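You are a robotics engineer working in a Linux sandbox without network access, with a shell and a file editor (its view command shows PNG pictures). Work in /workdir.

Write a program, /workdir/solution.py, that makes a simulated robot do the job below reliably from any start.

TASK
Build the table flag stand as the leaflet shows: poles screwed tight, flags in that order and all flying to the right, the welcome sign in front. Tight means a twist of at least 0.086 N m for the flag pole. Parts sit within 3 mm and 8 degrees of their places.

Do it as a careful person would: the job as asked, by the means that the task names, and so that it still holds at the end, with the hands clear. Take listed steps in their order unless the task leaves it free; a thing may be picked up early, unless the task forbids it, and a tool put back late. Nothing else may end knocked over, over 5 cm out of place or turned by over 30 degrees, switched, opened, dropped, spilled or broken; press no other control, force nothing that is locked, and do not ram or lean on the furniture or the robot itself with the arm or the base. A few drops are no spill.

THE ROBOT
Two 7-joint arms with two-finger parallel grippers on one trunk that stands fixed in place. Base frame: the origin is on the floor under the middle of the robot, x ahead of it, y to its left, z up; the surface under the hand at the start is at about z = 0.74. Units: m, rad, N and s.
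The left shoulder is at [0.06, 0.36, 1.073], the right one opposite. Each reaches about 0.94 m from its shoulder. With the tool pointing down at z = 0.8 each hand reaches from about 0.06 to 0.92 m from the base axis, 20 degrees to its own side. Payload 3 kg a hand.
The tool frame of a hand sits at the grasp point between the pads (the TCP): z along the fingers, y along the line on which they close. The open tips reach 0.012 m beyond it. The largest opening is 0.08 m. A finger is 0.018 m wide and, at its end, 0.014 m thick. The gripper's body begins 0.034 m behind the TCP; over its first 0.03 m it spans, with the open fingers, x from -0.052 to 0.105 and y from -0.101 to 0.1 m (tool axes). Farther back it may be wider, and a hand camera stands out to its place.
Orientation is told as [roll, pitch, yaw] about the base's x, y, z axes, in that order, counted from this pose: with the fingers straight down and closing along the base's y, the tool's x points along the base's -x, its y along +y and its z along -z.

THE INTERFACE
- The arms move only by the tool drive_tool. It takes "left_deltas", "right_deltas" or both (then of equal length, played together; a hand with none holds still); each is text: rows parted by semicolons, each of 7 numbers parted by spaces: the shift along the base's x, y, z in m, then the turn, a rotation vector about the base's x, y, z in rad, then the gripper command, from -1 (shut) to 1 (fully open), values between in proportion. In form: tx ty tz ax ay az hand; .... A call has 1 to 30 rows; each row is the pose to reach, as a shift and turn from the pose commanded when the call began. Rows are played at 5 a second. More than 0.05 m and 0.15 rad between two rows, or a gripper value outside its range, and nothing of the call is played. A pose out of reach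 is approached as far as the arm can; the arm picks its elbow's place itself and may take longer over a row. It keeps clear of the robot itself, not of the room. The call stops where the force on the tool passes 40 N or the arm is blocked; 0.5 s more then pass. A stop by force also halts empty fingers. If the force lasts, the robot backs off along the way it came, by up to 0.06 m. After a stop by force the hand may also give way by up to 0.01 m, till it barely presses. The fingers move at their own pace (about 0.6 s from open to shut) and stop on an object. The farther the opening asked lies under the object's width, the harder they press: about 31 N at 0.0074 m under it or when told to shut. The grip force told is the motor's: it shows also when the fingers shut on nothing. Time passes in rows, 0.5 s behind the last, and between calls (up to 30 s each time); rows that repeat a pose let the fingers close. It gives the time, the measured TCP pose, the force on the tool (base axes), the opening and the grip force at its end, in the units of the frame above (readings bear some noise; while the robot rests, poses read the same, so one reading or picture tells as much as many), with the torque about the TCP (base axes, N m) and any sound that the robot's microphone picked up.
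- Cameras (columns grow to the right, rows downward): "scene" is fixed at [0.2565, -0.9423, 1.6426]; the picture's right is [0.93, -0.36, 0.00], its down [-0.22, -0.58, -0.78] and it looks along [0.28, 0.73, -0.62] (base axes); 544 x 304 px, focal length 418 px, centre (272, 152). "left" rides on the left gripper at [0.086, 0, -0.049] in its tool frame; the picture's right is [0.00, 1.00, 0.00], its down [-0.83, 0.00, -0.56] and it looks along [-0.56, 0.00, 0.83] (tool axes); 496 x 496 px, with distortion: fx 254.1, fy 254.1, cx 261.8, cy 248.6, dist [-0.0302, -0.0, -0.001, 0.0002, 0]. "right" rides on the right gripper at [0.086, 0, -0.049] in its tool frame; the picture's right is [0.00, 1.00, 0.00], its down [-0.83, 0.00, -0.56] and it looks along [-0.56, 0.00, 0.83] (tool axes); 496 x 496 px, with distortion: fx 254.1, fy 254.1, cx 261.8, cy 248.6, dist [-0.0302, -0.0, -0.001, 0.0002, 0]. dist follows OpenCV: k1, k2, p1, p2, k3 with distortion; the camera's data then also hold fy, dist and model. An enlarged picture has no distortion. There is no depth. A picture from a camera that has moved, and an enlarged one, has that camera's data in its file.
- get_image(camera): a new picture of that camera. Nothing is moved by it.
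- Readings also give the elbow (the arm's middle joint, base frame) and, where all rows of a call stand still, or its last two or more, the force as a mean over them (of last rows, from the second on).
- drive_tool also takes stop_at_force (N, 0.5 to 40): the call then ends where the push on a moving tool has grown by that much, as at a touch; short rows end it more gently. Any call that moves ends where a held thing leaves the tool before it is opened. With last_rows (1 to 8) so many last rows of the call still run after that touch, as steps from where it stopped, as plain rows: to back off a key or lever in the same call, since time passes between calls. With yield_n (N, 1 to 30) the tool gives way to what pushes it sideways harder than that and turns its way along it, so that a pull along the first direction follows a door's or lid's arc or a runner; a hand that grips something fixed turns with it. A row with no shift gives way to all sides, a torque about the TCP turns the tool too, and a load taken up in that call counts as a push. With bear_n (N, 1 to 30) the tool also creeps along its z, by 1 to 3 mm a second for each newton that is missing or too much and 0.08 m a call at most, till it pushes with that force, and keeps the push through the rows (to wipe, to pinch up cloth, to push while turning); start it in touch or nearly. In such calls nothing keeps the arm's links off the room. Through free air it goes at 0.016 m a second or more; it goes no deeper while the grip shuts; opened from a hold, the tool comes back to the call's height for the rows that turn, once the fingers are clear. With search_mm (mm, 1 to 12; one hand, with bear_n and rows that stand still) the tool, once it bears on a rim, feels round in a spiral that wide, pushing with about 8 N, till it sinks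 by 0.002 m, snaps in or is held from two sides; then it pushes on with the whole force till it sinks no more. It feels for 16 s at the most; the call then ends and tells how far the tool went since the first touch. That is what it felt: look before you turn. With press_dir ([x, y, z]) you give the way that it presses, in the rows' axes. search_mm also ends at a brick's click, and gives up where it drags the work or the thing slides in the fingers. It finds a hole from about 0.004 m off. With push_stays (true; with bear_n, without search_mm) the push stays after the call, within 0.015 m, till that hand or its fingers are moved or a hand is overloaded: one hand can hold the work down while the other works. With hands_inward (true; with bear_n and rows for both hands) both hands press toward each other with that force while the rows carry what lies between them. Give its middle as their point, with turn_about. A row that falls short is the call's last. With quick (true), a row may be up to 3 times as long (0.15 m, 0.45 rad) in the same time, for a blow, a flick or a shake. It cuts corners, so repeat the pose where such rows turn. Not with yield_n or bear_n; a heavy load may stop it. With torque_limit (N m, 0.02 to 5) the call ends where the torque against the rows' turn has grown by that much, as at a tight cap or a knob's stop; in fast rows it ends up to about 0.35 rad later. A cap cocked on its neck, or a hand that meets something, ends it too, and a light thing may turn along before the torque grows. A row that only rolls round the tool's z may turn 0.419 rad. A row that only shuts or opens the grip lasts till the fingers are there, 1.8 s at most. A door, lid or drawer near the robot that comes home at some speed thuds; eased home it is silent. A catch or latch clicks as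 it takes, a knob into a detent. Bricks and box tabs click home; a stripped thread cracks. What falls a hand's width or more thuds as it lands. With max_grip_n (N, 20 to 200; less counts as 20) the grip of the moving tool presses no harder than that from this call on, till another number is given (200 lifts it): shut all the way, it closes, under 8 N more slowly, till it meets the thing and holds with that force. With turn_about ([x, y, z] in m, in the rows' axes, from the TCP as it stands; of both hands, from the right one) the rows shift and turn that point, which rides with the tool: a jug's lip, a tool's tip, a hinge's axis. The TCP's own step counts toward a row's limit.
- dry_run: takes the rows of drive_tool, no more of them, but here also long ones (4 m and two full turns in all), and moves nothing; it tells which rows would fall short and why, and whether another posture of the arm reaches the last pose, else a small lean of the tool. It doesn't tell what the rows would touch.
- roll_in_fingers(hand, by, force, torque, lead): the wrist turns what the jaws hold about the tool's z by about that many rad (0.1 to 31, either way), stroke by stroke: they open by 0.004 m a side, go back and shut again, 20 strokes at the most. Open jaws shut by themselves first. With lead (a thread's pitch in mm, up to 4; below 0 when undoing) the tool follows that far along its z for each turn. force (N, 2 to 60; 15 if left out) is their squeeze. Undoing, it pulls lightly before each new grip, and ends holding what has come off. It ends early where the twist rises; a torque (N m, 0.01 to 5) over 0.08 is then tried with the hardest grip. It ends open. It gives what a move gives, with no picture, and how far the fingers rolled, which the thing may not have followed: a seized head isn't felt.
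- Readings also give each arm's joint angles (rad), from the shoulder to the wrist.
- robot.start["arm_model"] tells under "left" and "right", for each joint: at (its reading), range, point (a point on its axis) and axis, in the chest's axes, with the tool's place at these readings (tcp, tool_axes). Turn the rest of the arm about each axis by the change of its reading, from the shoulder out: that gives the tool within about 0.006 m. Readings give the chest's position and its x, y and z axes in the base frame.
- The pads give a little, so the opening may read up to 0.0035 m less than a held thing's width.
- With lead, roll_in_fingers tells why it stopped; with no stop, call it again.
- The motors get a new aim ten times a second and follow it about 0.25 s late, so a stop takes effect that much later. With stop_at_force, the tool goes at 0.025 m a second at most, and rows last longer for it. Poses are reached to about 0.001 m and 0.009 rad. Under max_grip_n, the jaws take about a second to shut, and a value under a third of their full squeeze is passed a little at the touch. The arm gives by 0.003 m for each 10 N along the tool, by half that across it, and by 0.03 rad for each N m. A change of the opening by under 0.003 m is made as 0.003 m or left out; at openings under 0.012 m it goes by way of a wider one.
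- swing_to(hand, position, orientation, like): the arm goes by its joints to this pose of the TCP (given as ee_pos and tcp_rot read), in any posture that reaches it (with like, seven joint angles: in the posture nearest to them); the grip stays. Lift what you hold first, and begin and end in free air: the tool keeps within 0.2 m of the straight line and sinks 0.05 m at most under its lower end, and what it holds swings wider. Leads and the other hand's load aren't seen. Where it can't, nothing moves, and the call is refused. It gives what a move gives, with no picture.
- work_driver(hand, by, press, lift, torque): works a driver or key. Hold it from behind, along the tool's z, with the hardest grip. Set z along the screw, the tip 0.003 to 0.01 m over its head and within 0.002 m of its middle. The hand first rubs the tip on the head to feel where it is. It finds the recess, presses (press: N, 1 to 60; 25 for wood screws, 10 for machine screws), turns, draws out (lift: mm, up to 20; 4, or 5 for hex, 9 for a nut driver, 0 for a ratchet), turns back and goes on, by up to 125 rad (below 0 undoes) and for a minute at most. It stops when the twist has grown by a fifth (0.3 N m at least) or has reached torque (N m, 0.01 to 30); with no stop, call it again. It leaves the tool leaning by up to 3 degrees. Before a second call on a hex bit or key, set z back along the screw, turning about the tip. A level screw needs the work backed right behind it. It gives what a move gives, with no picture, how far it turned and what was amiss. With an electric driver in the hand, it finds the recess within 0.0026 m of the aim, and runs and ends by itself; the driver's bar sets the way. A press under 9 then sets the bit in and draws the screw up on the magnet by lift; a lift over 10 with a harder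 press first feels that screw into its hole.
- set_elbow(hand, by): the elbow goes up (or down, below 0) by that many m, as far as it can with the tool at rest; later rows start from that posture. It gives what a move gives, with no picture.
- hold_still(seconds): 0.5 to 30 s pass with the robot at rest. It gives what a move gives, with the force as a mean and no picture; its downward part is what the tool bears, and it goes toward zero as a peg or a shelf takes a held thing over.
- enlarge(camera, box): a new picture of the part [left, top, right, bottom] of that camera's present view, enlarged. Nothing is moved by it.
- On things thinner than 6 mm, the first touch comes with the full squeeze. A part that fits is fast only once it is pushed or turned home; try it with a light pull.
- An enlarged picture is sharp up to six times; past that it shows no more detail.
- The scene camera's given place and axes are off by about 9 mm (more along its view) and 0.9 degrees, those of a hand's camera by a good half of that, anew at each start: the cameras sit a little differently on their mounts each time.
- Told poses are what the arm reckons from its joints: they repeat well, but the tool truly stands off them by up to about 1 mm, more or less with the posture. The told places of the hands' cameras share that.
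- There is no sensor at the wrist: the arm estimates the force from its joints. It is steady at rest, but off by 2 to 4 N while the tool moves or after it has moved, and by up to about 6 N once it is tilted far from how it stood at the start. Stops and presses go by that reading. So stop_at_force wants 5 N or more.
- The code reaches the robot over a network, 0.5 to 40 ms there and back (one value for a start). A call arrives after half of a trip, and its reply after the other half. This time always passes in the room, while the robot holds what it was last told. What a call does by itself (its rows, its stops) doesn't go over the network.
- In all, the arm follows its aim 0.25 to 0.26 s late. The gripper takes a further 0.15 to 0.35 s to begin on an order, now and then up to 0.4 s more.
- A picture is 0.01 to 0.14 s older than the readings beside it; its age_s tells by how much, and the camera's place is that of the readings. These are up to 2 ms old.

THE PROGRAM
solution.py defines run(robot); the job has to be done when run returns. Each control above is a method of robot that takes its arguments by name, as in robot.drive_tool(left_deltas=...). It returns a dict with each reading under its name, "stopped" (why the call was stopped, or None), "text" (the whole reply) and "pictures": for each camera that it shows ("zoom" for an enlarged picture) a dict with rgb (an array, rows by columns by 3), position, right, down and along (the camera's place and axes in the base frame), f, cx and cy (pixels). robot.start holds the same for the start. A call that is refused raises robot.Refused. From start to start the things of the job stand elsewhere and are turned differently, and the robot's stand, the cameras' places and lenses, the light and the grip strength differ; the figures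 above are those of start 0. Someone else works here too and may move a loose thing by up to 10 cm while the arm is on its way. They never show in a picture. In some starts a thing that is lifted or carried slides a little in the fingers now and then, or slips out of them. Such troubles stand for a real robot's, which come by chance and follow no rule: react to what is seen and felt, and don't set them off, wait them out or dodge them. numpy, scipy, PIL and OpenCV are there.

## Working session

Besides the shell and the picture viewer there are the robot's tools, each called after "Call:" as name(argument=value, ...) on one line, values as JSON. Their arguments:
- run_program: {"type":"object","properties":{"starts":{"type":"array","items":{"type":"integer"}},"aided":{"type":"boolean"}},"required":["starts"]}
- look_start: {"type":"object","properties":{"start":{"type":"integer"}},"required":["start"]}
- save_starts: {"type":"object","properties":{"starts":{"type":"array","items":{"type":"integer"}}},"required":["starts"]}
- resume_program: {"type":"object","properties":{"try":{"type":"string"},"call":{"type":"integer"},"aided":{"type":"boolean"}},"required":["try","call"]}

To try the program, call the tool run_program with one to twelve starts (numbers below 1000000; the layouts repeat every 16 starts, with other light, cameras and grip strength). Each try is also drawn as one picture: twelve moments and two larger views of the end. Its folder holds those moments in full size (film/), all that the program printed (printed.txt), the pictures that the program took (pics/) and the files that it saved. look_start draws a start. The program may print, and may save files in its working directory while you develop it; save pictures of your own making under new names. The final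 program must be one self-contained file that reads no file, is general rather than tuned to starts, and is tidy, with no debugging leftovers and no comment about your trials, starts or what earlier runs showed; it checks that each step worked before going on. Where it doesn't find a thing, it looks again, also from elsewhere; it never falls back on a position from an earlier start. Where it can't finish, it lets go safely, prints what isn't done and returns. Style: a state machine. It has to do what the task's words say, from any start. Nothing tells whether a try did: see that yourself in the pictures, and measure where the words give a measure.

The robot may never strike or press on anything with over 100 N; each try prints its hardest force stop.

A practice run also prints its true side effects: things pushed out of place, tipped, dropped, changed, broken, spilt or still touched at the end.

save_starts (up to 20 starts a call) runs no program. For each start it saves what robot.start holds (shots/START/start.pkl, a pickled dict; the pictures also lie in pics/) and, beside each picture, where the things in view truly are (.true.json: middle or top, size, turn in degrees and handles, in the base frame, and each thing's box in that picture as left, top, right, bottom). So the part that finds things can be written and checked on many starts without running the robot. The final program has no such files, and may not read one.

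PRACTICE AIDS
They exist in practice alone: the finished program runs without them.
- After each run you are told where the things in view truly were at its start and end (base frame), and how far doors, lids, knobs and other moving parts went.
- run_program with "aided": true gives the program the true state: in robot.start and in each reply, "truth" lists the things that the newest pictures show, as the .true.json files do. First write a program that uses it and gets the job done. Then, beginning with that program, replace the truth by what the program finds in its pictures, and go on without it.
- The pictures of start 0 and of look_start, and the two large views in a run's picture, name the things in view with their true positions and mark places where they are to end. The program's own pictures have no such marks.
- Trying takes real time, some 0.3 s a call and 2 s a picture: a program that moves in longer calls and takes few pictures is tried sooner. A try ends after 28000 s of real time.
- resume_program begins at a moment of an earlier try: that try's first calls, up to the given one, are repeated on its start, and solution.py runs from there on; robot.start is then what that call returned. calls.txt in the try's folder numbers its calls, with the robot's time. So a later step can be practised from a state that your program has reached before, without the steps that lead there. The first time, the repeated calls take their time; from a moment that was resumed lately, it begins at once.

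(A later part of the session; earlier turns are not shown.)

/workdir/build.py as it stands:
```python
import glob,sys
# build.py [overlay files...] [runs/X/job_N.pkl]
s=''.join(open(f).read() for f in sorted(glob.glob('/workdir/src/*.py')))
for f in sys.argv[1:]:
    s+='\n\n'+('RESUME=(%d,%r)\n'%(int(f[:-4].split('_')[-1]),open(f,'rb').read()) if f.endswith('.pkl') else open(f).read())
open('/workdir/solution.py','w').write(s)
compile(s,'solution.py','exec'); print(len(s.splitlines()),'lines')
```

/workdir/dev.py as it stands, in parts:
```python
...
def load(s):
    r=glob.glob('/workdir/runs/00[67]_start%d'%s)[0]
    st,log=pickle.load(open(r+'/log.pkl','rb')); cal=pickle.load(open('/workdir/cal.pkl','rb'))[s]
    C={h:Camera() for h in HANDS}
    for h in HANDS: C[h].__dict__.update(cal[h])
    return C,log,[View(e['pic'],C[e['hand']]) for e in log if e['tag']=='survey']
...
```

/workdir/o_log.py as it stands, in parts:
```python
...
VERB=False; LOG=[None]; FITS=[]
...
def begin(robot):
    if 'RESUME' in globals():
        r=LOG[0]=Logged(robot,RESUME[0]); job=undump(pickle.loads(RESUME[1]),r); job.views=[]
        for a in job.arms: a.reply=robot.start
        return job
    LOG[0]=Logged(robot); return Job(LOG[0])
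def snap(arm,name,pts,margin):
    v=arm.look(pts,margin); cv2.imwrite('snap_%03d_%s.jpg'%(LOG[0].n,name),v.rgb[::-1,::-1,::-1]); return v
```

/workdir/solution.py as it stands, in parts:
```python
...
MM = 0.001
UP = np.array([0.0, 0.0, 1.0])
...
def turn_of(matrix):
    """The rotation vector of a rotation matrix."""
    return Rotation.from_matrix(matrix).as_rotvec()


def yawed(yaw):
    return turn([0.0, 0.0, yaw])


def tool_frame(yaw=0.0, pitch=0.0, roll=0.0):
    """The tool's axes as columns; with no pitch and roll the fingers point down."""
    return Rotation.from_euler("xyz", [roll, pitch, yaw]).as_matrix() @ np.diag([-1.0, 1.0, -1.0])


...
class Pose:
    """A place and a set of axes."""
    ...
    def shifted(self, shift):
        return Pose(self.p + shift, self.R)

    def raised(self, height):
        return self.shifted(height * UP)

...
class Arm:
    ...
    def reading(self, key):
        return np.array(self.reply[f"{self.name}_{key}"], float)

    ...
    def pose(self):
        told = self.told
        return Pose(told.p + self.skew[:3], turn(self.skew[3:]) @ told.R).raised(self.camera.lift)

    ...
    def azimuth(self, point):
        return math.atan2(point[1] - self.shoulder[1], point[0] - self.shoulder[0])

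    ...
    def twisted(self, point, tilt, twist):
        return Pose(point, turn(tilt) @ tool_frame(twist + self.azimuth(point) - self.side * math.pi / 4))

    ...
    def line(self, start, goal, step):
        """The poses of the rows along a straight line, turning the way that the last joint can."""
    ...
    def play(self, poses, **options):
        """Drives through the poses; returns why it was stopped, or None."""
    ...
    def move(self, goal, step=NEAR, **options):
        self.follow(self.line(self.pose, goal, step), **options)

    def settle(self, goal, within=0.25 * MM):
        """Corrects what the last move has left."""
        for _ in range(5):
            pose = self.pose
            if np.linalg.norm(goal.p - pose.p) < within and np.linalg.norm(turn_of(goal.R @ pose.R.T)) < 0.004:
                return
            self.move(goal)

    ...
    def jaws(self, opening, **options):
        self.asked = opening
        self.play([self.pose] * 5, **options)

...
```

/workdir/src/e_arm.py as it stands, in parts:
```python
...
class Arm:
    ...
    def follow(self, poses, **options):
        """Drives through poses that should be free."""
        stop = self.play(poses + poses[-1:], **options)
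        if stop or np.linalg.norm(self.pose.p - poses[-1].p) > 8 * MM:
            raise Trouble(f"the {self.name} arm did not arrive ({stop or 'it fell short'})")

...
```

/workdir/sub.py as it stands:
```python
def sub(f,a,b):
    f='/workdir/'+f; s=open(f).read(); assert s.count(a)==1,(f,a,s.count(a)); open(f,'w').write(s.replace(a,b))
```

View /workdir/v/a.png

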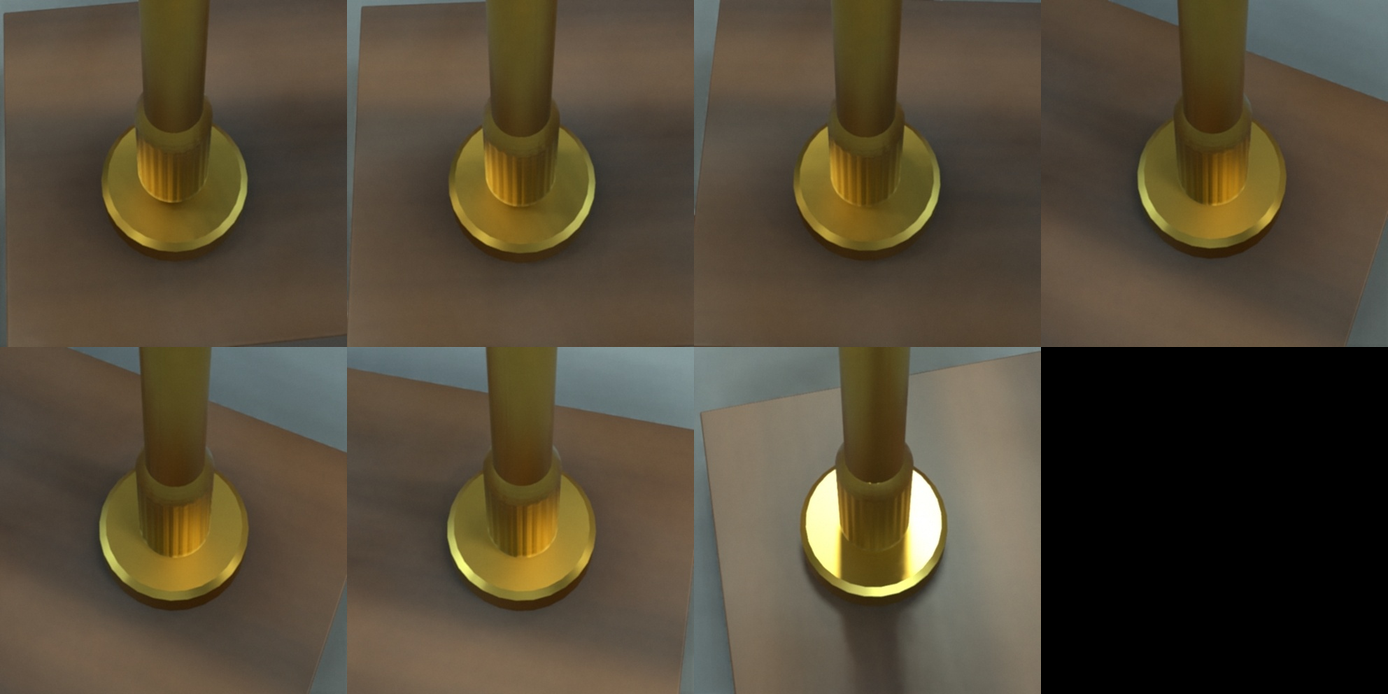

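```bash
cd /workdir; cat > o_x.py <<'E'
def run(robot):
    global VERB
    job=begin(robot); sc=job.scene; VERB=False; arm=job.holder; robot=job.robot
    seat=sc.seat('pole',3)
    arm.asked=0.016
    home=arm.twisted(seat.p+0.169*UP,np.zeros(3),0.5)
    arm.move(home); arm.settle(home)
    def yaw():
        r=robot.get_image(camera='left')
        return [(t['name'],{k:v for k,v in t.items() if k not in('name','box')}) for t in r['truth'] if 'pole' in t['name'] and t.get('middle',[0,0,0])[2]>0.86] if isinstance(r['truth'],list) else str(r['truth'])[:600]
    print(yaw())
    for k in range(4):
        out=[]
        for shut in (0,1):
            if shut: arm.jaws(0.0)
            t0=arm.reading('wrist_torque')[2]
            p=arm.pose
            for j in range(3):
                q=arm.pose
                arm.play([q@Pose((0,0,0),yawed(0.1*i)) for i in range(1,4)]); out.append(arm.reading('wrist_torque')[2])
            g=arm.reading('grasp_force'); o=arm.opening
            if shut: arm.jaws(0.016); out.append(arm.reading('wrist_torque')[2])
            arm.move(home); out.append(arm.reading('wrist_torque')[2]); out.append(99)
        print(np.array(out),g,o,yaw())
E
python build.py o_log.py o_x.py runs/011_start4/job_164.pkl; sed -i 's/RESUME=(164/RESUME=(181/' solution.py; tail -5 runs/012_start4/calls.txt | cut -c1-200
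```

```text
1329 lines
177 505.2 s enlarge
178 572.7 s roll_in_fingers
179 572.7 s enlarge
180 602.6 s roll_in_fingers
181 602.7 s enlarge
```

Call:
resume_program(try="012_start4", call=174, aided=true)

```text
start 4: the program ran to its end; ended at 519 s after 47 calls; force stops 0; side effects: none; picture: runs/013_start4/film.png
truly, at the start (base frame, m): weighted flag base middle [0.508, 0.063, 0.764], turned -94.0 degrees; rosette middle [0.769, 0.058, 0.744], turned 90.0 degrees; table flag middle [0.82, -0.078, 0.784], turned -94.0 degrees; ball finial middle [0.637, -0.221, 0.755], turned -29.0 degrees; rosette middle [0.64, 0.57, 0.744], turned -47.0 degrees; table flag middle [0.78, -0.075, 0.784], turned -94.0 degrees; ball finial middle [0.581, -0.193, 0.755], turned 134.0 degrees; rosette middle [0.534, 0.409, 0.744], turned 35.0 degrees; table flag middle [0.74, -0.073, 0.784], turned -94.0 degrees; ball finial middle [0.731, -0.234, 0.755], turned 157.0 degrees; rosette middle [0.386, 0.277, 0.744], turned 59.0 degrees; table flag middle [0.7, -0.07, 0.784], turned -94.0 degrees; ball finial middle [0.451, -0.266, 0.755], turned 25.0 degrees; welcome sign middle [0.655, -0.073, 0.764], turned -94.0 degrees; flag pole middle [0.66, 0.457, 0.839], turned 98.0 degrees; flag pole middle [0.729, 0.466, 0.839], turned 98.0 degrees
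truly, at the end (base frame, m): weighted flag base middle [0.509, 0.063, 0.764], turned -94.0 degrees; rosette middle [0.506, -0.087, 0.774], turned 119.0 degrees; table flag middle [0.82, -0.078, 0.784], turned -94.0 degrees; ball finial middle [0.637, -0.221, 0.755], turned -29.0 degrees; rosette middle [0.526, 0.212, 0.774], turned -47.0 degrees; table flag middle [0.78, -0.075, 0.784], turned -94.0 degrees; ball finial middle [0.581, -0.193, 0.755], turned 134.0 degrees; rosette middle [0.52, 0.113, 0.774], turned -25.0 degrees; table flag middle [0.74, -0.073, 0.784], turned -94.0 degrees; ball finial middle [0.731, -0.234, 0.755], turned 157.0 degrees; rosette middle [0.513, 0.013, 0.774], turned 53.0 degrees; table flag middle [0.7, -0.07, 0.784], turned -94.0 degrees; ball finial middle [0.451, -0.266, 0.755], turned 25.0 degrees; welcome sign middle [0.655, -0.073, 0.764], turned -94.0 degrees; flag pole middle [0.506, -0.087, 0.871], turned 38.0 degrees; flag pole middle [0.729, 0.466, 0.839], turned 98.0 degrees
[]
[-0.13 -0.05 -0.05 -0.02 99.   -0.06 -0.08 -0.02 -0.04 -0.05 99.  ] 37.0 0.0055 []
[ 0.05  0.07  0.03  0.04 99.    0.12 -0.03  0.02 -0.01 -0.07 99.  ] 37.3 0.0055 []
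[ 0.   -0.04  0.05 -0.05 99.   -0.05  0.   -0.03 -0.04  0.03 99.  ] 37.0 0.0055 []
[ 0.02 -0.11 -0.03 -0.02 99.    0.06 -0.03 -0.03 -0.05 -0.01 99.  ] 36.9 0.0055 []
```

```bash
cd /workdir; cat > o_x.py <<'E'
def run(robot):
    global VERB
    job=begin(robot); sc=job.scene; VERB=False; arm=job.holder; robot=job.robot
    seat=sc.seat('pole',3)
    arm.asked=0.016
    home=arm.twisted(seat.p+0.169*UP,np.zeros(3),0.5)
    def yaw():
        r=robot.get_image(camera='scene')
        return [(t['name'],t.get('middle'),t.get('turn')) for t in r['truth'] if 'pole' in t['name']]
    r=robot.get_image(camera='left'); print(str(r['truth'])[:500])
    for tq,lead in ((0.16,1.0),(0.2,1.0),(0.3,1.0),(0.3,None),(0.6,None)):
        arm.move(home); arm.settle(home)
        arm.reply=robot.roll_in_fingers(hand=arm.name,by=5,force=40,torque=tq,**({'lead':lead} if lead else {}))
        print([l for l in arm.reply['text'].split('\n') if not l.startswith(('left','right','chest'))])
    for tq in (0.08,0.12,0.16,0.2,0.25):
      out=[]
      for shut in (0,1,0,1):
        arm.move(home); arm.settle(home)
        if shut: arm.jaws(0.0)
        q=arm.pose
        st=arm.play([q@Pose((0,0,0),yawed(0.05*i)) for i in range(1,21)],torque_limit=tq)
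        out.append((shut,bool(st),round(turn_of(q.R.T@arm.pose.R)[2],2)))
        if shut: arm.jaws(0.016)
      print(tq,out)
E
python build.py o_log.py o_x.py runs/011_start4/job_164.pkl; sed -i 's/RESUME=(164/RESUME=(174/' solution.py
```

```text
1329 lines
```

Call:
resume_program(try="012_start4", call=174, aided=true)

```text
start 4: the program ran to its end; ended at 782 s after 109 calls; force stops 0; side effects: none; picture: runs/014_start4/film.png
truly, at the start (base frame, m): weighted flag base middle [0.508, 0.063, 0.764], turned -94.0 degrees; rosette middle [0.769, 0.058, 0.744], turned 90.0 degrees; table flag middle [0.82, -0.078, 0.784], turned -94.0 degrees; ball finial middle [0.637, -0.221, 0.755], turned -29.0 degrees; rosette middle [0.64, 0.57, 0.744], turned -47.0 degrees; table flag middle [0.78, -0.075, 0.784], turned -94.0 degrees; ball finial middle [0.581, -0.193, 0.755], turned 134.0 degrees; rosette middle [0.534, 0.409, 0.744], turned 35.0 degrees; table flag middle [0.74, -0.073, 0.784], turned -94.0 degrees; ball finial middle [0.731, -0.234, 0.755], turned 157.0 degrees; rosette middle [0.386, 0.277, 0.744], turned 59.0 degrees; table flag middle [0.7, -0.07, 0.784], turned -94.0 degrees; ball finial middle [0.451, -0.266, 0.755], turned 25.0 degrees; welcome sign middle [0.655, -0.073, 0.764], turned -94.0 degrees; flag pole middle [0.66, 0.457, 0.839], turned 98.0 degrees; flag pole middle [0.729, 0.466, 0.839], turned 98.0 degrees
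truly, at the end (base frame, m): weighted flag base middle [0.509, 0.063, 0.764], turned -94.0 degrees; rosette middle [0.506, -0.087, 0.774], turned 119.0 degrees; table flag middle [0.82, -0.078, 0.784], turned -94.0 degrees; ball finial middle [0.637, -0.221, 0.755], turned -29.0 degrees; rosette middle [0.527, 0.212, 0.774], turned -47.0 degrees; table flag middle [0.78, -0.075, 0.784], turned -94.0 degrees; ball finial middle [0.581, -0.193, 0.755], turned 134.0 degrees; rosette middle [0.52, 0.113, 0.774], turned -25.0 degrees; table flag middle [0.74, -0.073, 0.784], turned -94.0 degrees; ball finial middle [0.731, -0.234, 0.755], turned 157.0 degrees; rosette middle [0.513, 0.012, 0.774], turned 53.0 degrees; table flag middle [0.7, -0.07, 0.784], turned -94.0 degrees; ball finial middle [0.451, -0.266, 0.755], turned 25.0 degrees; welcome sign middle [0.655, -0.073, 0.764], turned -94.0 degrees; flag pole middle [0.506, -0.087, 0.871], turned 32.0 degrees; flag pole middle [0.729, 0.466, 0.839], turned 98.0 degrees
(0.99)), (0, False, np.float64(1.0)), (1, True, np.float64(0.15))]
  #237 drive l n20 {'torque_limit': 0.16} p[506.6, -87.1, 948.2] F[-0.5, -0.5, -1.9] T[-0.03, -0.12, 0.09] op16.5 g0 stopped in row 5 (left hand): the torque grew by the amount asked; the commanded pose is now the measured one {'stopped in row 5 (left hand)': 'the torque grew by the amount asked; the commanded pose is now the measured one'}
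  #240 drive l n20 {'torque_limit': 0.16} p[506.6, -87.1, 948.2] F[0.2, 0.3, -1.0] T[-0.02, -0.09, 0.07] op5.5 g37 stopped in row 7 (left hand): the torque grew by the amount asked; the commanded pose is now the measured one {'stopped in row 7 (left hand)': 'the torque grew by the amount asked; the commanded pose is now the measured one'}
  #243 drive l n20 {'torque_limit': 0.16} p[506.8, -86.7, 948.3] F[0.6, -1.8, -0.2] T[0.1, 0.0, 0.03] op16.5 g0  
  #248 drive l n20 {'torque_limit': 0.16} p[506.4, -87.0, 948.0] F[1.1, 0.0, -0.4] T[-0.02, 0.06, 0.18] op5.5 g38 stopped in row 17 (left hand): the torque grew by the amount asked; the commanded pose is now the measured one {'stopped in row 17 (left hand)': 'the torque grew by the amount asked; the commanded pose is now the measured one'}
0.16 [(0, True, np.float64(0.2)), (1, True, np.float64(0.28)), (0, False, np.float64(1.0)), (1, True, np.float64(0.8))]
  #251 drive l n20 {'torque_limit': 0.2} p[506.8, -87.0, 948.0] F[1.8, -2.2, -1.2] T[0.22, 0.07, 0.05] op16.5 g0  
  #254 drive l n20 {'torque_limit': 0.2} p[506.4, -87.3, 948.0] F[1.0, -1.9, -0.5] T[0.04, 0.14, 0.03] op5.5 g37  
  #261 drive l n20 {'torque_limit': 0.2} p[506.3, -87.3, 947.8] F[-0.3, -1.1, -1.8] T[0.09, -0.06, 0.07] op15.4 g0  
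  #264 drive l n20 {'torque_limit': 0.2} p[506.2, -87.5, 948.2] F[0.2, -1.9, -0.6] T[0.19, 0.08, 0.05] op5.5 g37  
0.2 [(0, False, np.float64(1.0)), (1, False, np.float64(1.0)), (0, False, np.float64(1.0)), (1, False, np.float64(1.0))]
  #271 drive l n20 {'torque_limit': 0.25} p[506.2, -86.4, 947.9] F[0.9, -1.3, -2.0] T[0.14, 0.03, -0.07] op15.4 g0  
  #275 drive l n20 {'torque_limit': 0.25} p[506.3, -87.4, 947.8] F[0.1, -1.2, -0.8] T[0.06, 0.06, 0.03] op5.5 g37  
  #278 drive l n20 {'torque_limit': 0.25} p[507.2, -87.0, 948.7] F[-1.3, -2.0, -1.0] T[0.12, -0.08, 0.06] op15.4 g0  
  #282 drive l n20 {'torque_limit': 0.25} p[506.5, -87.0, 948.2] F[-0.8, -0.9, -1.7] T[0.08, -0.16, 0.1] op5.5 g37  
0.25 [(0, False, np.float64(1.0)), (1, False, np.float64(1.0)), (0, False, np.float64(1.0)), (1, False, np.float64(1.0))]
```

```bash
cd /workdir; grep -v "drive" runs/014_start4/printed.txt | cut -c1-520 | sed 's/np.float64//g'
```

```text
[{'name': 'weighted flag base', 'centre': [0.509, 0.063, 0.764], 'size': [0.38, 0.09, 0.049], 'yaw': -94.0, 'tilt': 0, 'foot_top_z': [0.74, 0.789]}, {'name': 'rosette', 'centre': [0.507, -0.087, 0.774], 'size': [0.034, 0.034, 0.009], 'yaw': 120.0, 'tilt': 0, 'foot_top_z': [0.77, 0.779]}, {'name': 'table flag', 'centre': [0.82, -0.078, 0.784], 'size': [0.091, 0.012, 0.056], 'yaw': -94.0, 'tilt': 0, 'foot_top_z': [0.756, 0.812]}, {'name': 'ball finial', 'centre': [0.637, -0.221, 0.755], 'size': [0
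  #177 roll_ l n1 {'by': 5, 'force': 40, 'torque': 0.16, 'lead': 1.0} p[507.3, -87.1, 948.1] F[-1.1, -1.8, -1.9] T[0.12, -0.15, 0.07] op12.5 g0  {'fingers rolled': 4.992, 'strokes': 3}
['clock: 479.7', 'fingers rolled: 4.992', 'strokes: 3']
  #180 roll_ l n1 {'by': 5, 'force': 40, 'torque': 0.2, 'lead': 1.0} p[506.3, -87.8, 948.2] F[0.8, -0.6, -0.8] T[-0.02, 0.2, 0.02] op12.5 g0  {'fingers rolled': 4.992, 'strokes': 3}
['clock: 505.8', 'fingers rolled: 4.992', 'strokes: 3']
  #186 roll_ l n1 {'by': 5, 'force': 40, 'torque': 0.3, 'lead': 1.0} p[507.1, -86.7, 947.8] F[1.3, -0.6, 0.8] T[0.04, 0.11, 0.03] op12.5 g0  {'fingers rolled': 4.992, 'strokes': 3}
['clock: 532.1', 'fingers rolled: 4.992', 'strokes: 3']
  #192 roll_ l n1 {'by': 5, 'force': 40, 'torque': 0.3} p[507.3, -86.9, 948.6] F[0.4, -0.4, -0.2] T[-0.13, 0.11, 0.03] op12.5 g0  {'fingers rolled': 4.992, 'strokes': 3}
['clock: 558.4', 'fingers rolled: 4.992', 'strokes: 3']
  #195 roll_ l n1 {'by': 5, 'force': 40, 'torque': 0.6} p[508.2, -85.6, 948.1] F[-0.1, -0.6, 1.0] T[0.01, 0.02, -0.06] op12.5 g0  {'fingers rolled': 4.992, 'strokes': 3}
['clock: 582.6', 'fingers rolled: 4.992', 'strokes: 3']
0.08 [(0, False, (1.0)), (1, True, (0.12)), (0, False, (1.0)), (1, False, (1.0))]
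0.12 [(0, False, (1.0)), (1, False, (0.99)), (0, False, (1.0)), (1, True, (0.15))]
0.16 [(0, True, (0.2)), (1, True, (0.28)), (0, False, (1.0)), (1, True, (0.8))]
0.2 [(0, False, (1.0)), (1, False, (1.0)), (0, False, (1.0)), (1, False, (1.0))]
0.25 [(0, False, (1.0)), (1, False, (1.0)), (0, False, (1.0)), (1, False, (1.0))]
```

```bash
cd /workdir; cat > o_x.py <<'E'
def run(robot):
    global VERB
    job=begin(robot); sc=job.scene; VERB=False; arm=job.holder; robot=job.robot
    seat=sc.seat('pole',3)
    arm.asked=0.016
    home=arm.twisted(seat.p+0.181*UP,np.zeros(3),0.5)
    def yaw():
        r=robot.get_image(camera='left')
        return [(t['yaw'],t['centre'],{k:v for k,v in t.items() if k not in ('name','centre','size','yaw','box')}) for t in r['truth'] if 'pole' in t['name'] and t['centre'][2]>0.86]
    for g in (20,200):
        arm.move(home); arm.settle(home)
        arm.jaws(0.0,max_grip_n=g); arm.jaws(0.0)
        out=[]
        for k in range(11):
            q=arm.pose
            st=arm.play([q.raised(-0.001),q.raised(-0.002)])
            out.append((round((arm.pose.p[2]-home.p[2])*1000,1),float(arm.reading('contact_force')[2])))
            if st: break
        print(g,arm.reading('grasp_force'),np.array(out).T)
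        arm.jaws(0.016)
    home=arm.twisted(seat.p+0.169*UP,np.zeros(3),0.5)
    arm.move(home.shifted([0,0,0.06])); print(yaw())
E
python build.py o_log.py o_x.py runs/011_start4/job_164.pkl; sed -i 's/RESUME=(164/RESUME=(174/' solution.py
```

```text
1327 lines
```

Call:
resume_program(try="012_start4", call=174, aided=true)

```text
start 4: the program crashed; ended at 475 s after 16 calls; force stops 0; side effects: none; picture: runs/015_start4/film.png
truly, at the start (base frame, m): weighted flag base middle [0.508, 0.063, 0.764], turned -94.0 degrees; rosette middle [0.769, 0.058, 0.744], turned 90.0 degrees; table flag middle [0.82, -0.078, 0.784], turned -94.0 degrees; ball finial middle [0.637, -0.221, 0.755], turned -29.0 degrees; rosette middle [0.64, 0.57, 0.744], turned -47.0 degrees; table flag middle [0.78, -0.075, 0.784], turned -94.0 degrees; ball finial middle [0.581, -0.193, 0.755], turned 134.0 degrees; rosette middle [0.534, 0.409, 0.744], turned 35.0 degrees; table flag middle [0.74, -0.073, 0.784], turned -94.0 degrees; ball finial middle [0.731, -0.234, 0.755], turned 157.0 degrees; rosette middle [0.386, 0.277, 0.744], turned 59.0 degrees; table flag middle [0.7, -0.07, 0.784], turned -94.0 degrees; ball finial middle [0.451, -0.266, 0.755], turned 25.0 degrees; welcome sign middle [0.655, -0.073, 0.764], turned -94.0 degrees; flag pole middle [0.66, 0.457, 0.839], turned 98.0 degrees; flag pole middle [0.729, 0.466, 0.839], turned 98.0 degrees
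truly, at the end (base frame, m): weighted flag base middle [0.509, 0.063, 0.764], turned -94.0 degrees; rosette middle [0.507, -0.087, 0.774], turned 120.0 degrees; table flag middle [0.82, -0.078, 0.784], turned -94.0 degrees; ball finial middle [0.637, -0.221, 0.755], turned -29.0 degrees; rosette middle [0.527, 0.212, 0.774], turned -47.0 degrees; table flag middle [0.78, -0.075, 0.784], turned -94.0 degrees; ball finial middle [0.581, -0.193, 0.755], turned 134.0 degrees; rosette middle [0.521, 0.113, 0.774], turned -25.0 degrees; table flag middle [0.74, -0.073, 0.784], turned -94.0 degrees; ball finial middle [0.731, -0.234, 0.755], turned 157.0 degrees; rosette middle [0.514, 0.013, 0.774], turned 53.0 degrees; table flag middle [0.7, -0.07, 0.784], turned -94.0 degrees; ball finial middle [0.451, -0.266, 0.755], turned 25.0 degrees; welcome sign middle [0.655, -0.073, 0.764], turned -94.0 degrees; flag pole middle [0.506, -0.087, 0.871], turned 39.0 degrees; flag pole middle [0.729, 0.466, 0.839], turned 98.0 degrees
  #176 drive l n5 {'max_grip_n': 20} p[506.9, -87.2, 960.2] F[1.2, -1.1, -1.9] T[0.04, 0.2, -0.12] op5.5 g19  
20 19.0 [[  0.1   0.1  -0.9  -2.8  -3.1  -3.1  -3.2  -3.3  -9.7 -11.6 -13.3]
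 [  2.    5.7   7.8   9.3  11.7  16.   19.7  23.5  13.5  14.   13.7]]
Traceback (most recent call last):
  File "solution.py", line 1313, in run
    arm.move(home); arm.settle(home)
    ~~~~~~~~^^^^^^
  File "solution.py", line 673, in move
    self.follow(self.line(self.pose, goal, step), **options)
    ~~~~~~~~~~~^^^^^^^^^^^^^^^^^^^^^^^^^^^^^^^^^^^^^^^^^^^^^
  File "solution.py", line 670, in follow
    raise Trouble(f"the {self.name} arm did not arrive ({stop or 'it fell short'})")
<run_path>.Trouble: the left arm did not arrive (it fell short)
```

```bash
cd /workdir; cat > o_x.py <<'E'
def run(robot):
    global VERB
    job=begin(robot); sc=job.scene; VERB=False; arm=job.holder; robot=job.robot
    seat=sc.seat('pole',3)
    arm.asked=0.016
    def yaw():
        r=robot.get_image(camera='left')
        return [(t['yaw'],t['centre'],{k:v for k,v in t.items() if k not in ('name','centre','size','yaw','box','foot_top_z')}) for t in r['truth'] if 'pole' in t['name'] and t['centre'][2]>0.86 or 'base' in t['name']]
    home=arm.twisted(seat.p+0.174*UP,np.zeros(3),0.5)
    for g in (20,200):
        arm.play(arm.line(arm.pose,home,0.01)*2); arm.settle(home)
        arm.jaws(0.0,max_grip_n=g); arm.jaws(0.0)
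        out=[]
        for k in range(9):
            q=arm.pose
            st=arm.play([q.raised(-0.001),q.raised(-0.002)])
            out.append((round((arm.pose.p[2]-home.p[2])*1000,1),float(arm.reading('contact_force')[2])))
            if st: break
        print(g,arm.reading('grasp_force'),np.array(out).T)
        arm.jaws(0.016); arm.jaws(0.016)
    arm.asked=0.03
    arm.move(home.shifted([0,0,0.08])); print(yaw())
    pt=seat.p+0.103*UP; az=arm.azimuth(pt)
    def side(a): return Pose(pt,tool_frame(az+a,-1.1))
    back=-0.06*np.array([math.cos(az+0.3),math.sin(az+0.3),0])
    arm.move(side(0.3).shifted(back+0.08*UP)); arm.move(side(0.3).shifted(back)); arm.move(side(0.3)); 
    VERB=True
    for k in range(3):
        arm.settle(side(0.3)); arm.jaws(0.0)
        q=arm.pose
        arm.play([Pose(q.p,yawed(-0.05*i)@q.R) for i in range(1,13)])
        VERB=False; print(yaw()); 
        if k==0: snap(arm,'side',pt,0.06)
        arm.jaws(0.03); arm.move(side(0.3)); VERB=True
    arm.move(side(0.3).shifted(back)); print(yaw())
E
python build.py o_log.py o_x.py runs/011_start4/job_164.pkl; sed -i 's/RESUME=(164/RESUME=(174/' solution.py
```

```text
1340 lines
```

Call:
resume_program(try="012_start4", call=174, aided=true)

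```text
start 4: the program crashed; ended at 456 s after 1 calls; force stops 0; side effects: none; picture: runs/016_start4/film.png
truly, at the start (base frame, m): weighted flag base middle [0.508, 0.063, 0.764], turned -94.0 degrees; rosette middle [0.769, 0.058, 0.744], turned 90.0 degrees; table flag middle [0.82, -0.078, 0.784], turned -94.0 degrees; ball finial middle [0.637, -0.221, 0.755], turned -29.0 degrees; rosette middle [0.64, 0.57, 0.744], turned -47.0 degrees; table flag middle [0.78, -0.075, 0.784], turned -94.0 degrees; ball finial middle [0.581, -0.193, 0.755], turned 134.0 degrees; rosette middle [0.534, 0.409, 0.744], turned 35.0 degrees; table flag middle [0.74, -0.073, 0.784], turned -94.0 degrees; ball finial middle [0.731, -0.234, 0.755], turned 157.0 degrees; rosette middle [0.386, 0.277, 0.744], turned 59.0 degrees; table flag middle [0.7, -0.07, 0.784], turned -94.0 degrees; ball finial middle [0.451, -0.266, 0.755], turned 25.0 degrees; welcome sign middle [0.655, -0.073, 0.764], turned -94.0 degrees; flag pole middle [0.66, 0.457, 0.839], turned 98.0 degrees; flag pole middle [0.729, 0.466, 0.839], turned 98.0 degrees
truly, at the end (base frame, m): weighted flag base middle [0.509, 0.063, 0.764], turned -94.0 degrees; rosette middle [0.507, -0.087, 0.774], turned 120.0 degrees; table flag middle [0.82, -0.078, 0.784], turned -94.0 degrees; ball finial middle [0.637, -0.221, 0.755], turned -29.0 degrees; rosette middle [0.527, 0.213, 0.774], turned -47.0 degrees; table flag middle [0.78, -0.075, 0.784], turned -94.0 degrees; ball finial middle [0.581, -0.193, 0.755], turned 134.0 degrees; rosette middle [0.52, 0.113, 0.774], turned -25.0 degrees; table flag middle [0.74, -0.073, 0.784], turned -94.0 degrees; ball finial middle [0.731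, -0.234, 0.755], turned 157.0 degrees; rosette middle [0.513, 0.013, 0.774], turned 53.0 degrees; table flag middle [0.7, -0.07, 0.784], turned -94.0 degrees; ball finial middle [0.451, -0.266, 0.755], turned 25.0 degrees; welcome sign middle [0.655, -0.073, 0.764], turned -94.0 degrees; flag pole middle [0.506, -0.087, 0.871], turned 39.0 degrees; flag pole middle [0.729, 0.466, 0.839], turned 98.0 degrees
Traceback (most recent call last):
  File "solution.py", line 1313, in run
    arm.play(arm.line(arm.pose,home,0.01)*2); arm.settle(home)
    ~~~~~~~~^^^^^^^^^^^^^^^^^^^^^^^^^^^^^^^^
  File "solution.py", line 660, in play
    self.reply = self.robot.drive_tool(**{f"{self.name}_deltas": self.rows(start, batch)}, **options)
                 ~~~~~~~~~~~~~~~~~~~~~^^^^^^^^^^^^^^^^^^^^^^^^^^^^^^^^^^^^^^^^^^^^^^^^^^^^^^^^^^^^^^^
  File "solution.py", line 1247, in g
    s.n+=1; o=f(**kw)
              ~^^^^^^
Refused: row 12 steps farther than a row can; nothing moved
```

```bash
cd /workdir; python - <<'E'
from sub import sub
sub('o_x.py',"arm.play(arm.line(arm.pose,home,0.01)*2); arm.settle(home)","arm.play(arm.line(arm.pose,home,0.01)+[home]); print((arm.pose.p-home.p)*1000); arm.settle(home)")
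sub('o_x.py',"arm.jaws(0.016); arm.jaws(0.016)","arm.jaws(0.016); print((arm.pose.p-home.p)*1000,arm.opening); arm.jaws(0.016); print((arm.pose.p-home.p)*1000,arm.opening)")
E
python build.py o_log.py o_x.py runs/011_start4/job_164.pkl; sed -i 's/RESUME=(164/RESUME=(174/' solution.py
```

```text
1340 lines
```

Call:
resume_program(try="012_start4", call=174, aided=true)

```text
start 4: the program crashed; ended at 500 s after 36 calls; force stops 0; side effects: none; picture: runs/017_start4/film.png
truly, at the start (base frame, m): weighted flag base middle [0.508, 0.063, 0.764], turned -94.0 degrees; rosette middle [0.769, 0.058, 0.744], turned 90.0 degrees; table flag middle [0.82, -0.078, 0.784], turned -94.0 degrees; ball finial middle [0.637, -0.221, 0.755], turned -29.0 degrees; rosette middle [0.64, 0.57, 0.744], turned -47.0 degrees; table flag middle [0.78, -0.075, 0.784], turned -94.0 degrees; ball finial middle [0.581, -0.193, 0.755], turned 134.0 degrees; rosette middle [0.534, 0.409, 0.744], turned 35.0 degrees; table flag middle [0.74, -0.073, 0.784], turned -94.0 degrees; ball finial middle [0.731, -0.234, 0.755], turned 157.0 degrees; rosette middle [0.386, 0.277, 0.744], turned 59.0 degrees; table flag middle [0.7, -0.07, 0.784], turned -94.0 degrees; ball finial middle [0.451, -0.266, 0.755], turned 25.0 degrees; welcome sign middle [0.655, -0.073, 0.764], turned -94.0 degrees; flag pole middle [0.66, 0.457, 0.839], turned 98.0 degrees; flag pole middle [0.729, 0.466, 0.839], turned 98.0 degrees
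truly, at the end (base frame, m): weighted flag base middle [0.509, 0.063, 0.764], turned -94.0 degrees; rosette middle [0.507, -0.087, 0.774], turned 120.0 degrees; table flag middle [0.82, -0.078, 0.784], turned -94.0 degrees; ball finial middle [0.637, -0.221, 0.755], turned -29.0 degrees; rosette middle [0.527, 0.212, 0.774], turned -47.0 degrees; table flag middle [0.78, -0.075, 0.784], turned -94.0 degrees; ball finial middle [0.581, -0.193, 0.755], turned 134.0 degrees; rosette middle [0.52, 0.113, 0.774], turned -25.0 degrees; table flag middle [0.74, -0.073, 0.784], turned -94.0 degrees; ball finial middle [0.731, -0.234, 0.755], turned 157.0 degrees; rosette middle [0.514, 0.012, 0.774], turned 53.0 degrees; table flag middle [0.7, -0.07, 0.784], turned -94.0 degrees; ball finial middle [0.451, -0.266, 0.755], turned 25.0 degrees; welcome sign middle [0.655, -0.073, 0.764], turned -94.0 degrees; flag pole middle [0.506, -0.087, 0.871], turned 40.0 degrees; flag pole middle [0.729, 0.466, 0.839], turned 98.0 degrees
[0.71 0.19 0.08]
  #179 drive l n5 {'max_grip_n': 20} p[506.6, -86.8, 952.7] F[1.8, -1.7, 0.1] T[0.07, 0.21, -0.08] op5.5 g18  
20 19.6 [[-0.4 -0.4 -0.1 -0.3 -2.4 -2.5 -5.2 -7.7 -8.9]
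 [ 4.   7.8 11.9 15.2 14.1 15.9 12.3 14.6 15. ]]
[ 0.81 -0.51 -8.92] 0.0157
[ 0.81 -0.51 -8.92] 0.0157
[-0.99  0.49 -9.12]
  #197 drive l n5 {'max_grip_n': 200} p[506.9, -87.3, 953.1] F[-0.3, -1.4, -0.9] T[0.08, -0.04, 0.05] op5.5 g38  
200 37.0 [[-0.  -0.  -0.  -0.  -0.  -0.  -0.1 -2.  -3.9]
 [ 3.   7.  10.9 14.6 17.8 21.6 25.3 25.4 26.8]]
[ 1.11 -1.31 -3.92] 0.0165
[ 1.11 -1.31 -3.92] 0.0165
Traceback (most recent call last):
  File "solution.py", line 1324, in run
    arm.move(home.shifted([0,0,0.08])); print(yaw())
    ~~~~~~~~^^^^^^^^^^^^^^^^^^^^^^^^^^
  File "solution.py", line 673, in move
    self.follow(self.line(self.pose, goal, step), **options)
    ~~~~~~~~~~~^^^^^^^^^^^^^^^^^^^^^^^^^^^^^^^^^^^^^^^^^^^^^
  File "solution.py", line 670, in follow
    raise Trouble(f"the {self.name} arm did not arrive ({stop or 'it fell short'})")
<run_path>.Trouble: the left arm did not arrive (it fell short)
```

```bash
cd /workdir; python - <<'E'
from sub import sub
sub('src/e_arm.py','''        stop = self.play(poses + poses[-1:], **options)
        if stop or np.linalg.norm(self.pose.p - poses[-1].p) > 8 * MM:
''','''        goal = poses[-1]
        stop = self.play(poses + [goal], **options)
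        if not stop and 2.5 * MM < np.linalg.norm(self.pose.p - goal.p) < 25 * MM:
            stop = self.play(self.line(self.pose, goal, self.NEAR) + [goal], **options)
        if stop or np.linalg.norm(self.pose.p - goal.p) > 5 * MM:
''')
s=open('o_x.py').read()
a=s.index("    for g in (20,200):"); b=s.index("    arm.asked=0.03")
open('o_x.py','w').write(s[:a]+s[b:])
E
python build.py o_log.py o_x.py runs/011_start4/job_164.pkl; sed -i 's/RESUME=(164/RESUME=(174/' solution.py
```

```text
1332 lines
```

Call:
resume_program(try="012_start4", call=174, aided=true)

```text
start 4: the program ran to its end; ended at 504 s after 29 calls; force stops 0; side effects: none; picture: runs/018_start4/film.png
truly, at the start (base frame, m): weighted flag base middle [0.508, 0.063, 0.764], turned -94.0 degrees; rosette middle [0.769, 0.058, 0.744], turned 90.0 degrees; table flag middle [0.82, -0.078, 0.784], turned -94.0 degrees; ball finial middle [0.637, -0.221, 0.755], turned -29.0 degrees; rosette middle [0.64, 0.57, 0.744], turned -47.0 degrees; table flag middle [0.78, -0.075, 0.784], turned -94.0 degrees; ball finial middle [0.581, -0.193, 0.755], turned 134.0 degrees; rosette middle [0.534, 0.409, 0.744], turned 35.0 degrees; table flag middle [0.74, -0.073, 0.784], turned -94.0 degrees; ball finial middle [0.731, -0.234, 0.755], turned 157.0 degrees; rosette middle [0.386, 0.277, 0.744], turned 59.0 degrees; table flag middle [0.7, -0.07, 0.784], turned -94.0 degrees; ball finial middle [0.451, -0.266, 0.755], turned 25.0 degrees; welcome sign middle [0.655, -0.073, 0.764], turned -94.0 degrees; flag pole middle [0.66, 0.457, 0.839], turned 98.0 degrees; flag pole middle [0.729, 0.466, 0.839], turned 98.0 degrees
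truly, at the end (base frame, m): weighted flag base middle [0.509, 0.063, 0.764], turned -94.0 degrees; rosette middle [0.507, -0.087, 0.774], turned 119.0 degrees; table flag middle [0.82, -0.078, 0.784], turned -94.0 degrees; ball finial middle [0.637, -0.221, 0.755], turned -29.0 degrees; rosette middle [0.527, 0.212, 0.774], turned -47.0 degrees; table flag middle [0.78, -0.075, 0.784], turned -94.0 degrees; ball finial middle [0.581, -0.193, 0.755], turned 134.0 degrees; rosette middle [0.52, 0.113, 0.774], turned -25.0 degrees; table flag middle [0.74, -0.073, 0.784], turned -94.0 degrees; ball finial middle [0.731, -0.234, 0.755], turned 157.0 degrees; rosette middle [0.513, 0.013, 0.774], turned 53.0 degrees; table flag middle [0.7, -0.07, 0.784], turned -94.0 degrees; ball finial middle [0.451, -0.266, 0.755], turned 25.0 degrees; welcome sign middle [0.655, -0.073, 0.764], turned -94.0 degrees; flag pole middle [0.506, -0.087, 0.871], turned 32.0 degrees; flag pole middle [0.729, 0.466, 0.839], turned 98.0 degrees
[(-94.0, [0.509, 0.063, 0.764], {'tilt': 0}), (39.0, [0.506, -0.087, 0.871], {'tilt': 0})]
  #180 drive l n2  p[506.1, -87.6, 881.7] F[-1.5, -2.8, 2.2] T[0.17, 0.2, 0.24] op30.4 g0  
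  #181 drive l n2  p[506.9, -86.1, 882.6] F[-1.7, -2.2, 1.9] T[0.13, 0.13, 0.13] op30.4 g0  
  #182 drive l n2  p[506.6, -87.3, 882.1] F[-3.0, -2.0, 2.0] T[0.13, 0.08, 0.15] op30.4 g0  
  #183 drive l n5  p[506.7, -86.9, 882.1] F[-2.2, -0.4, 1.7] T[0.11, 0.04, 0.14] op11.0 g37  
  #184 drive l n12  p[506.6, -86.6, 882.2] F[0.7, -1.8, 1.4] T[0.02, 0.17, 0.09] op11.0 g37  
[(-94.0, [0.509, 0.063, 0.764], {'tilt': 0}), (34.0, [0.506, -0.087, 0.871], {'tilt': 0})]
  #189 drive l n2  p[506.7, -87.7, 882.3] F[-1.8, -2.5, 1.4] T[0.05, 0.12, 0.27] op29.9 g0  
  #190 drive l n2  p[506.4, -86.9, 882.1] F[-1.9, -3.2, 2.1] T[0.09, 0.13, 0.35] op29.9 g0  
  #191 drive l n5  p[506.4, -86.8, 882.1] F[-1.2, -2.4, 2.6] T[0.14, 0.16, 0.37] op11.0 g37  
  #192 drive l n12  p[506.3, -86.3, 882.2] F[-1.9, -1.9, 2.8] T[0.27, 0.16, 0.32] op11.0 g37  
[(-94.0, [0.509, 0.063, 0.764], {'tilt': 0}), (33.0, [0.506, -0.087, 0.871], {'tilt': 0})]
  #196 drive l n2  p[506.7, -87.0, 881.7] F[-3.0, -2.7, 1.0] T[0.07, 0.04, 0.21] op30.2 g0  
  #197 drive l n5  p[506.6, -87.0, 881.7] F[-2.9, -2.6, 1.0] T[0.06, 0.04, 0.2] op11.0 g37  
  #198 drive l n12  p[506.7, -87.0, 881.8] F[-3.3, -1.7, 1.1] T[-0.03, 0.14, 0.0] op11.0 g37  
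[(-94.0, [0.509, 0.063, 0.764], {'tilt': 0}), (32.0, [0.506, -0.087, 0.871], {'tilt': 0})]
  #202 drive l n6  p[454.1, -58.5, 881.6] F[-1.6, -1.4, 1.3] T[0.15, 0.23, 0.11] op30.2 g0  
[(-94.0, [0.509, 0.063, 0.764], {'tilt': 0}), (32.0, [0.506, -0.087, 0.871], {'tilt': 0})]
```

```bash
cd /workdir; python - <<'E'
import pickle,cv2,numpy as np,glob
r=glob.glob('runs/00[67]_start4')[0]
st,log=pickle.load(open(r+'/log.pkl','rb'))
for e in log:
    if e['tag']=='leaflet': cv2.imwrite('v/a.png',cv2.resize(e['pic']['rgb'][::-1,::-1,::-1],None,fx=2,fy=2,interpolation=cv2.INTER_CUBIC)); print(e['pic']['rgb'].shape)
E
ls runs/*/pics | head -5; ls v | head -50
```

```text
(496, 496, 3)
runs/002_start1/pics:
000_left.json
000_left.png
000_right.json
000_right.png
F008_start2.pkl
F008_start4.pkl
a.png
b.png
o1.txt
o2.txt
scene0.pkl
scene1.pkl
scene10.pkl
scene12.pkl
scene13.pkl
scene14.pkl
scene15.pkl
scene2.pkl
scene3.pkl
scene4.pkl
scene5.pkl
scene6.pkl
scene8.pkl
scene9.pkl
scenes0.png
scenes1.png
```

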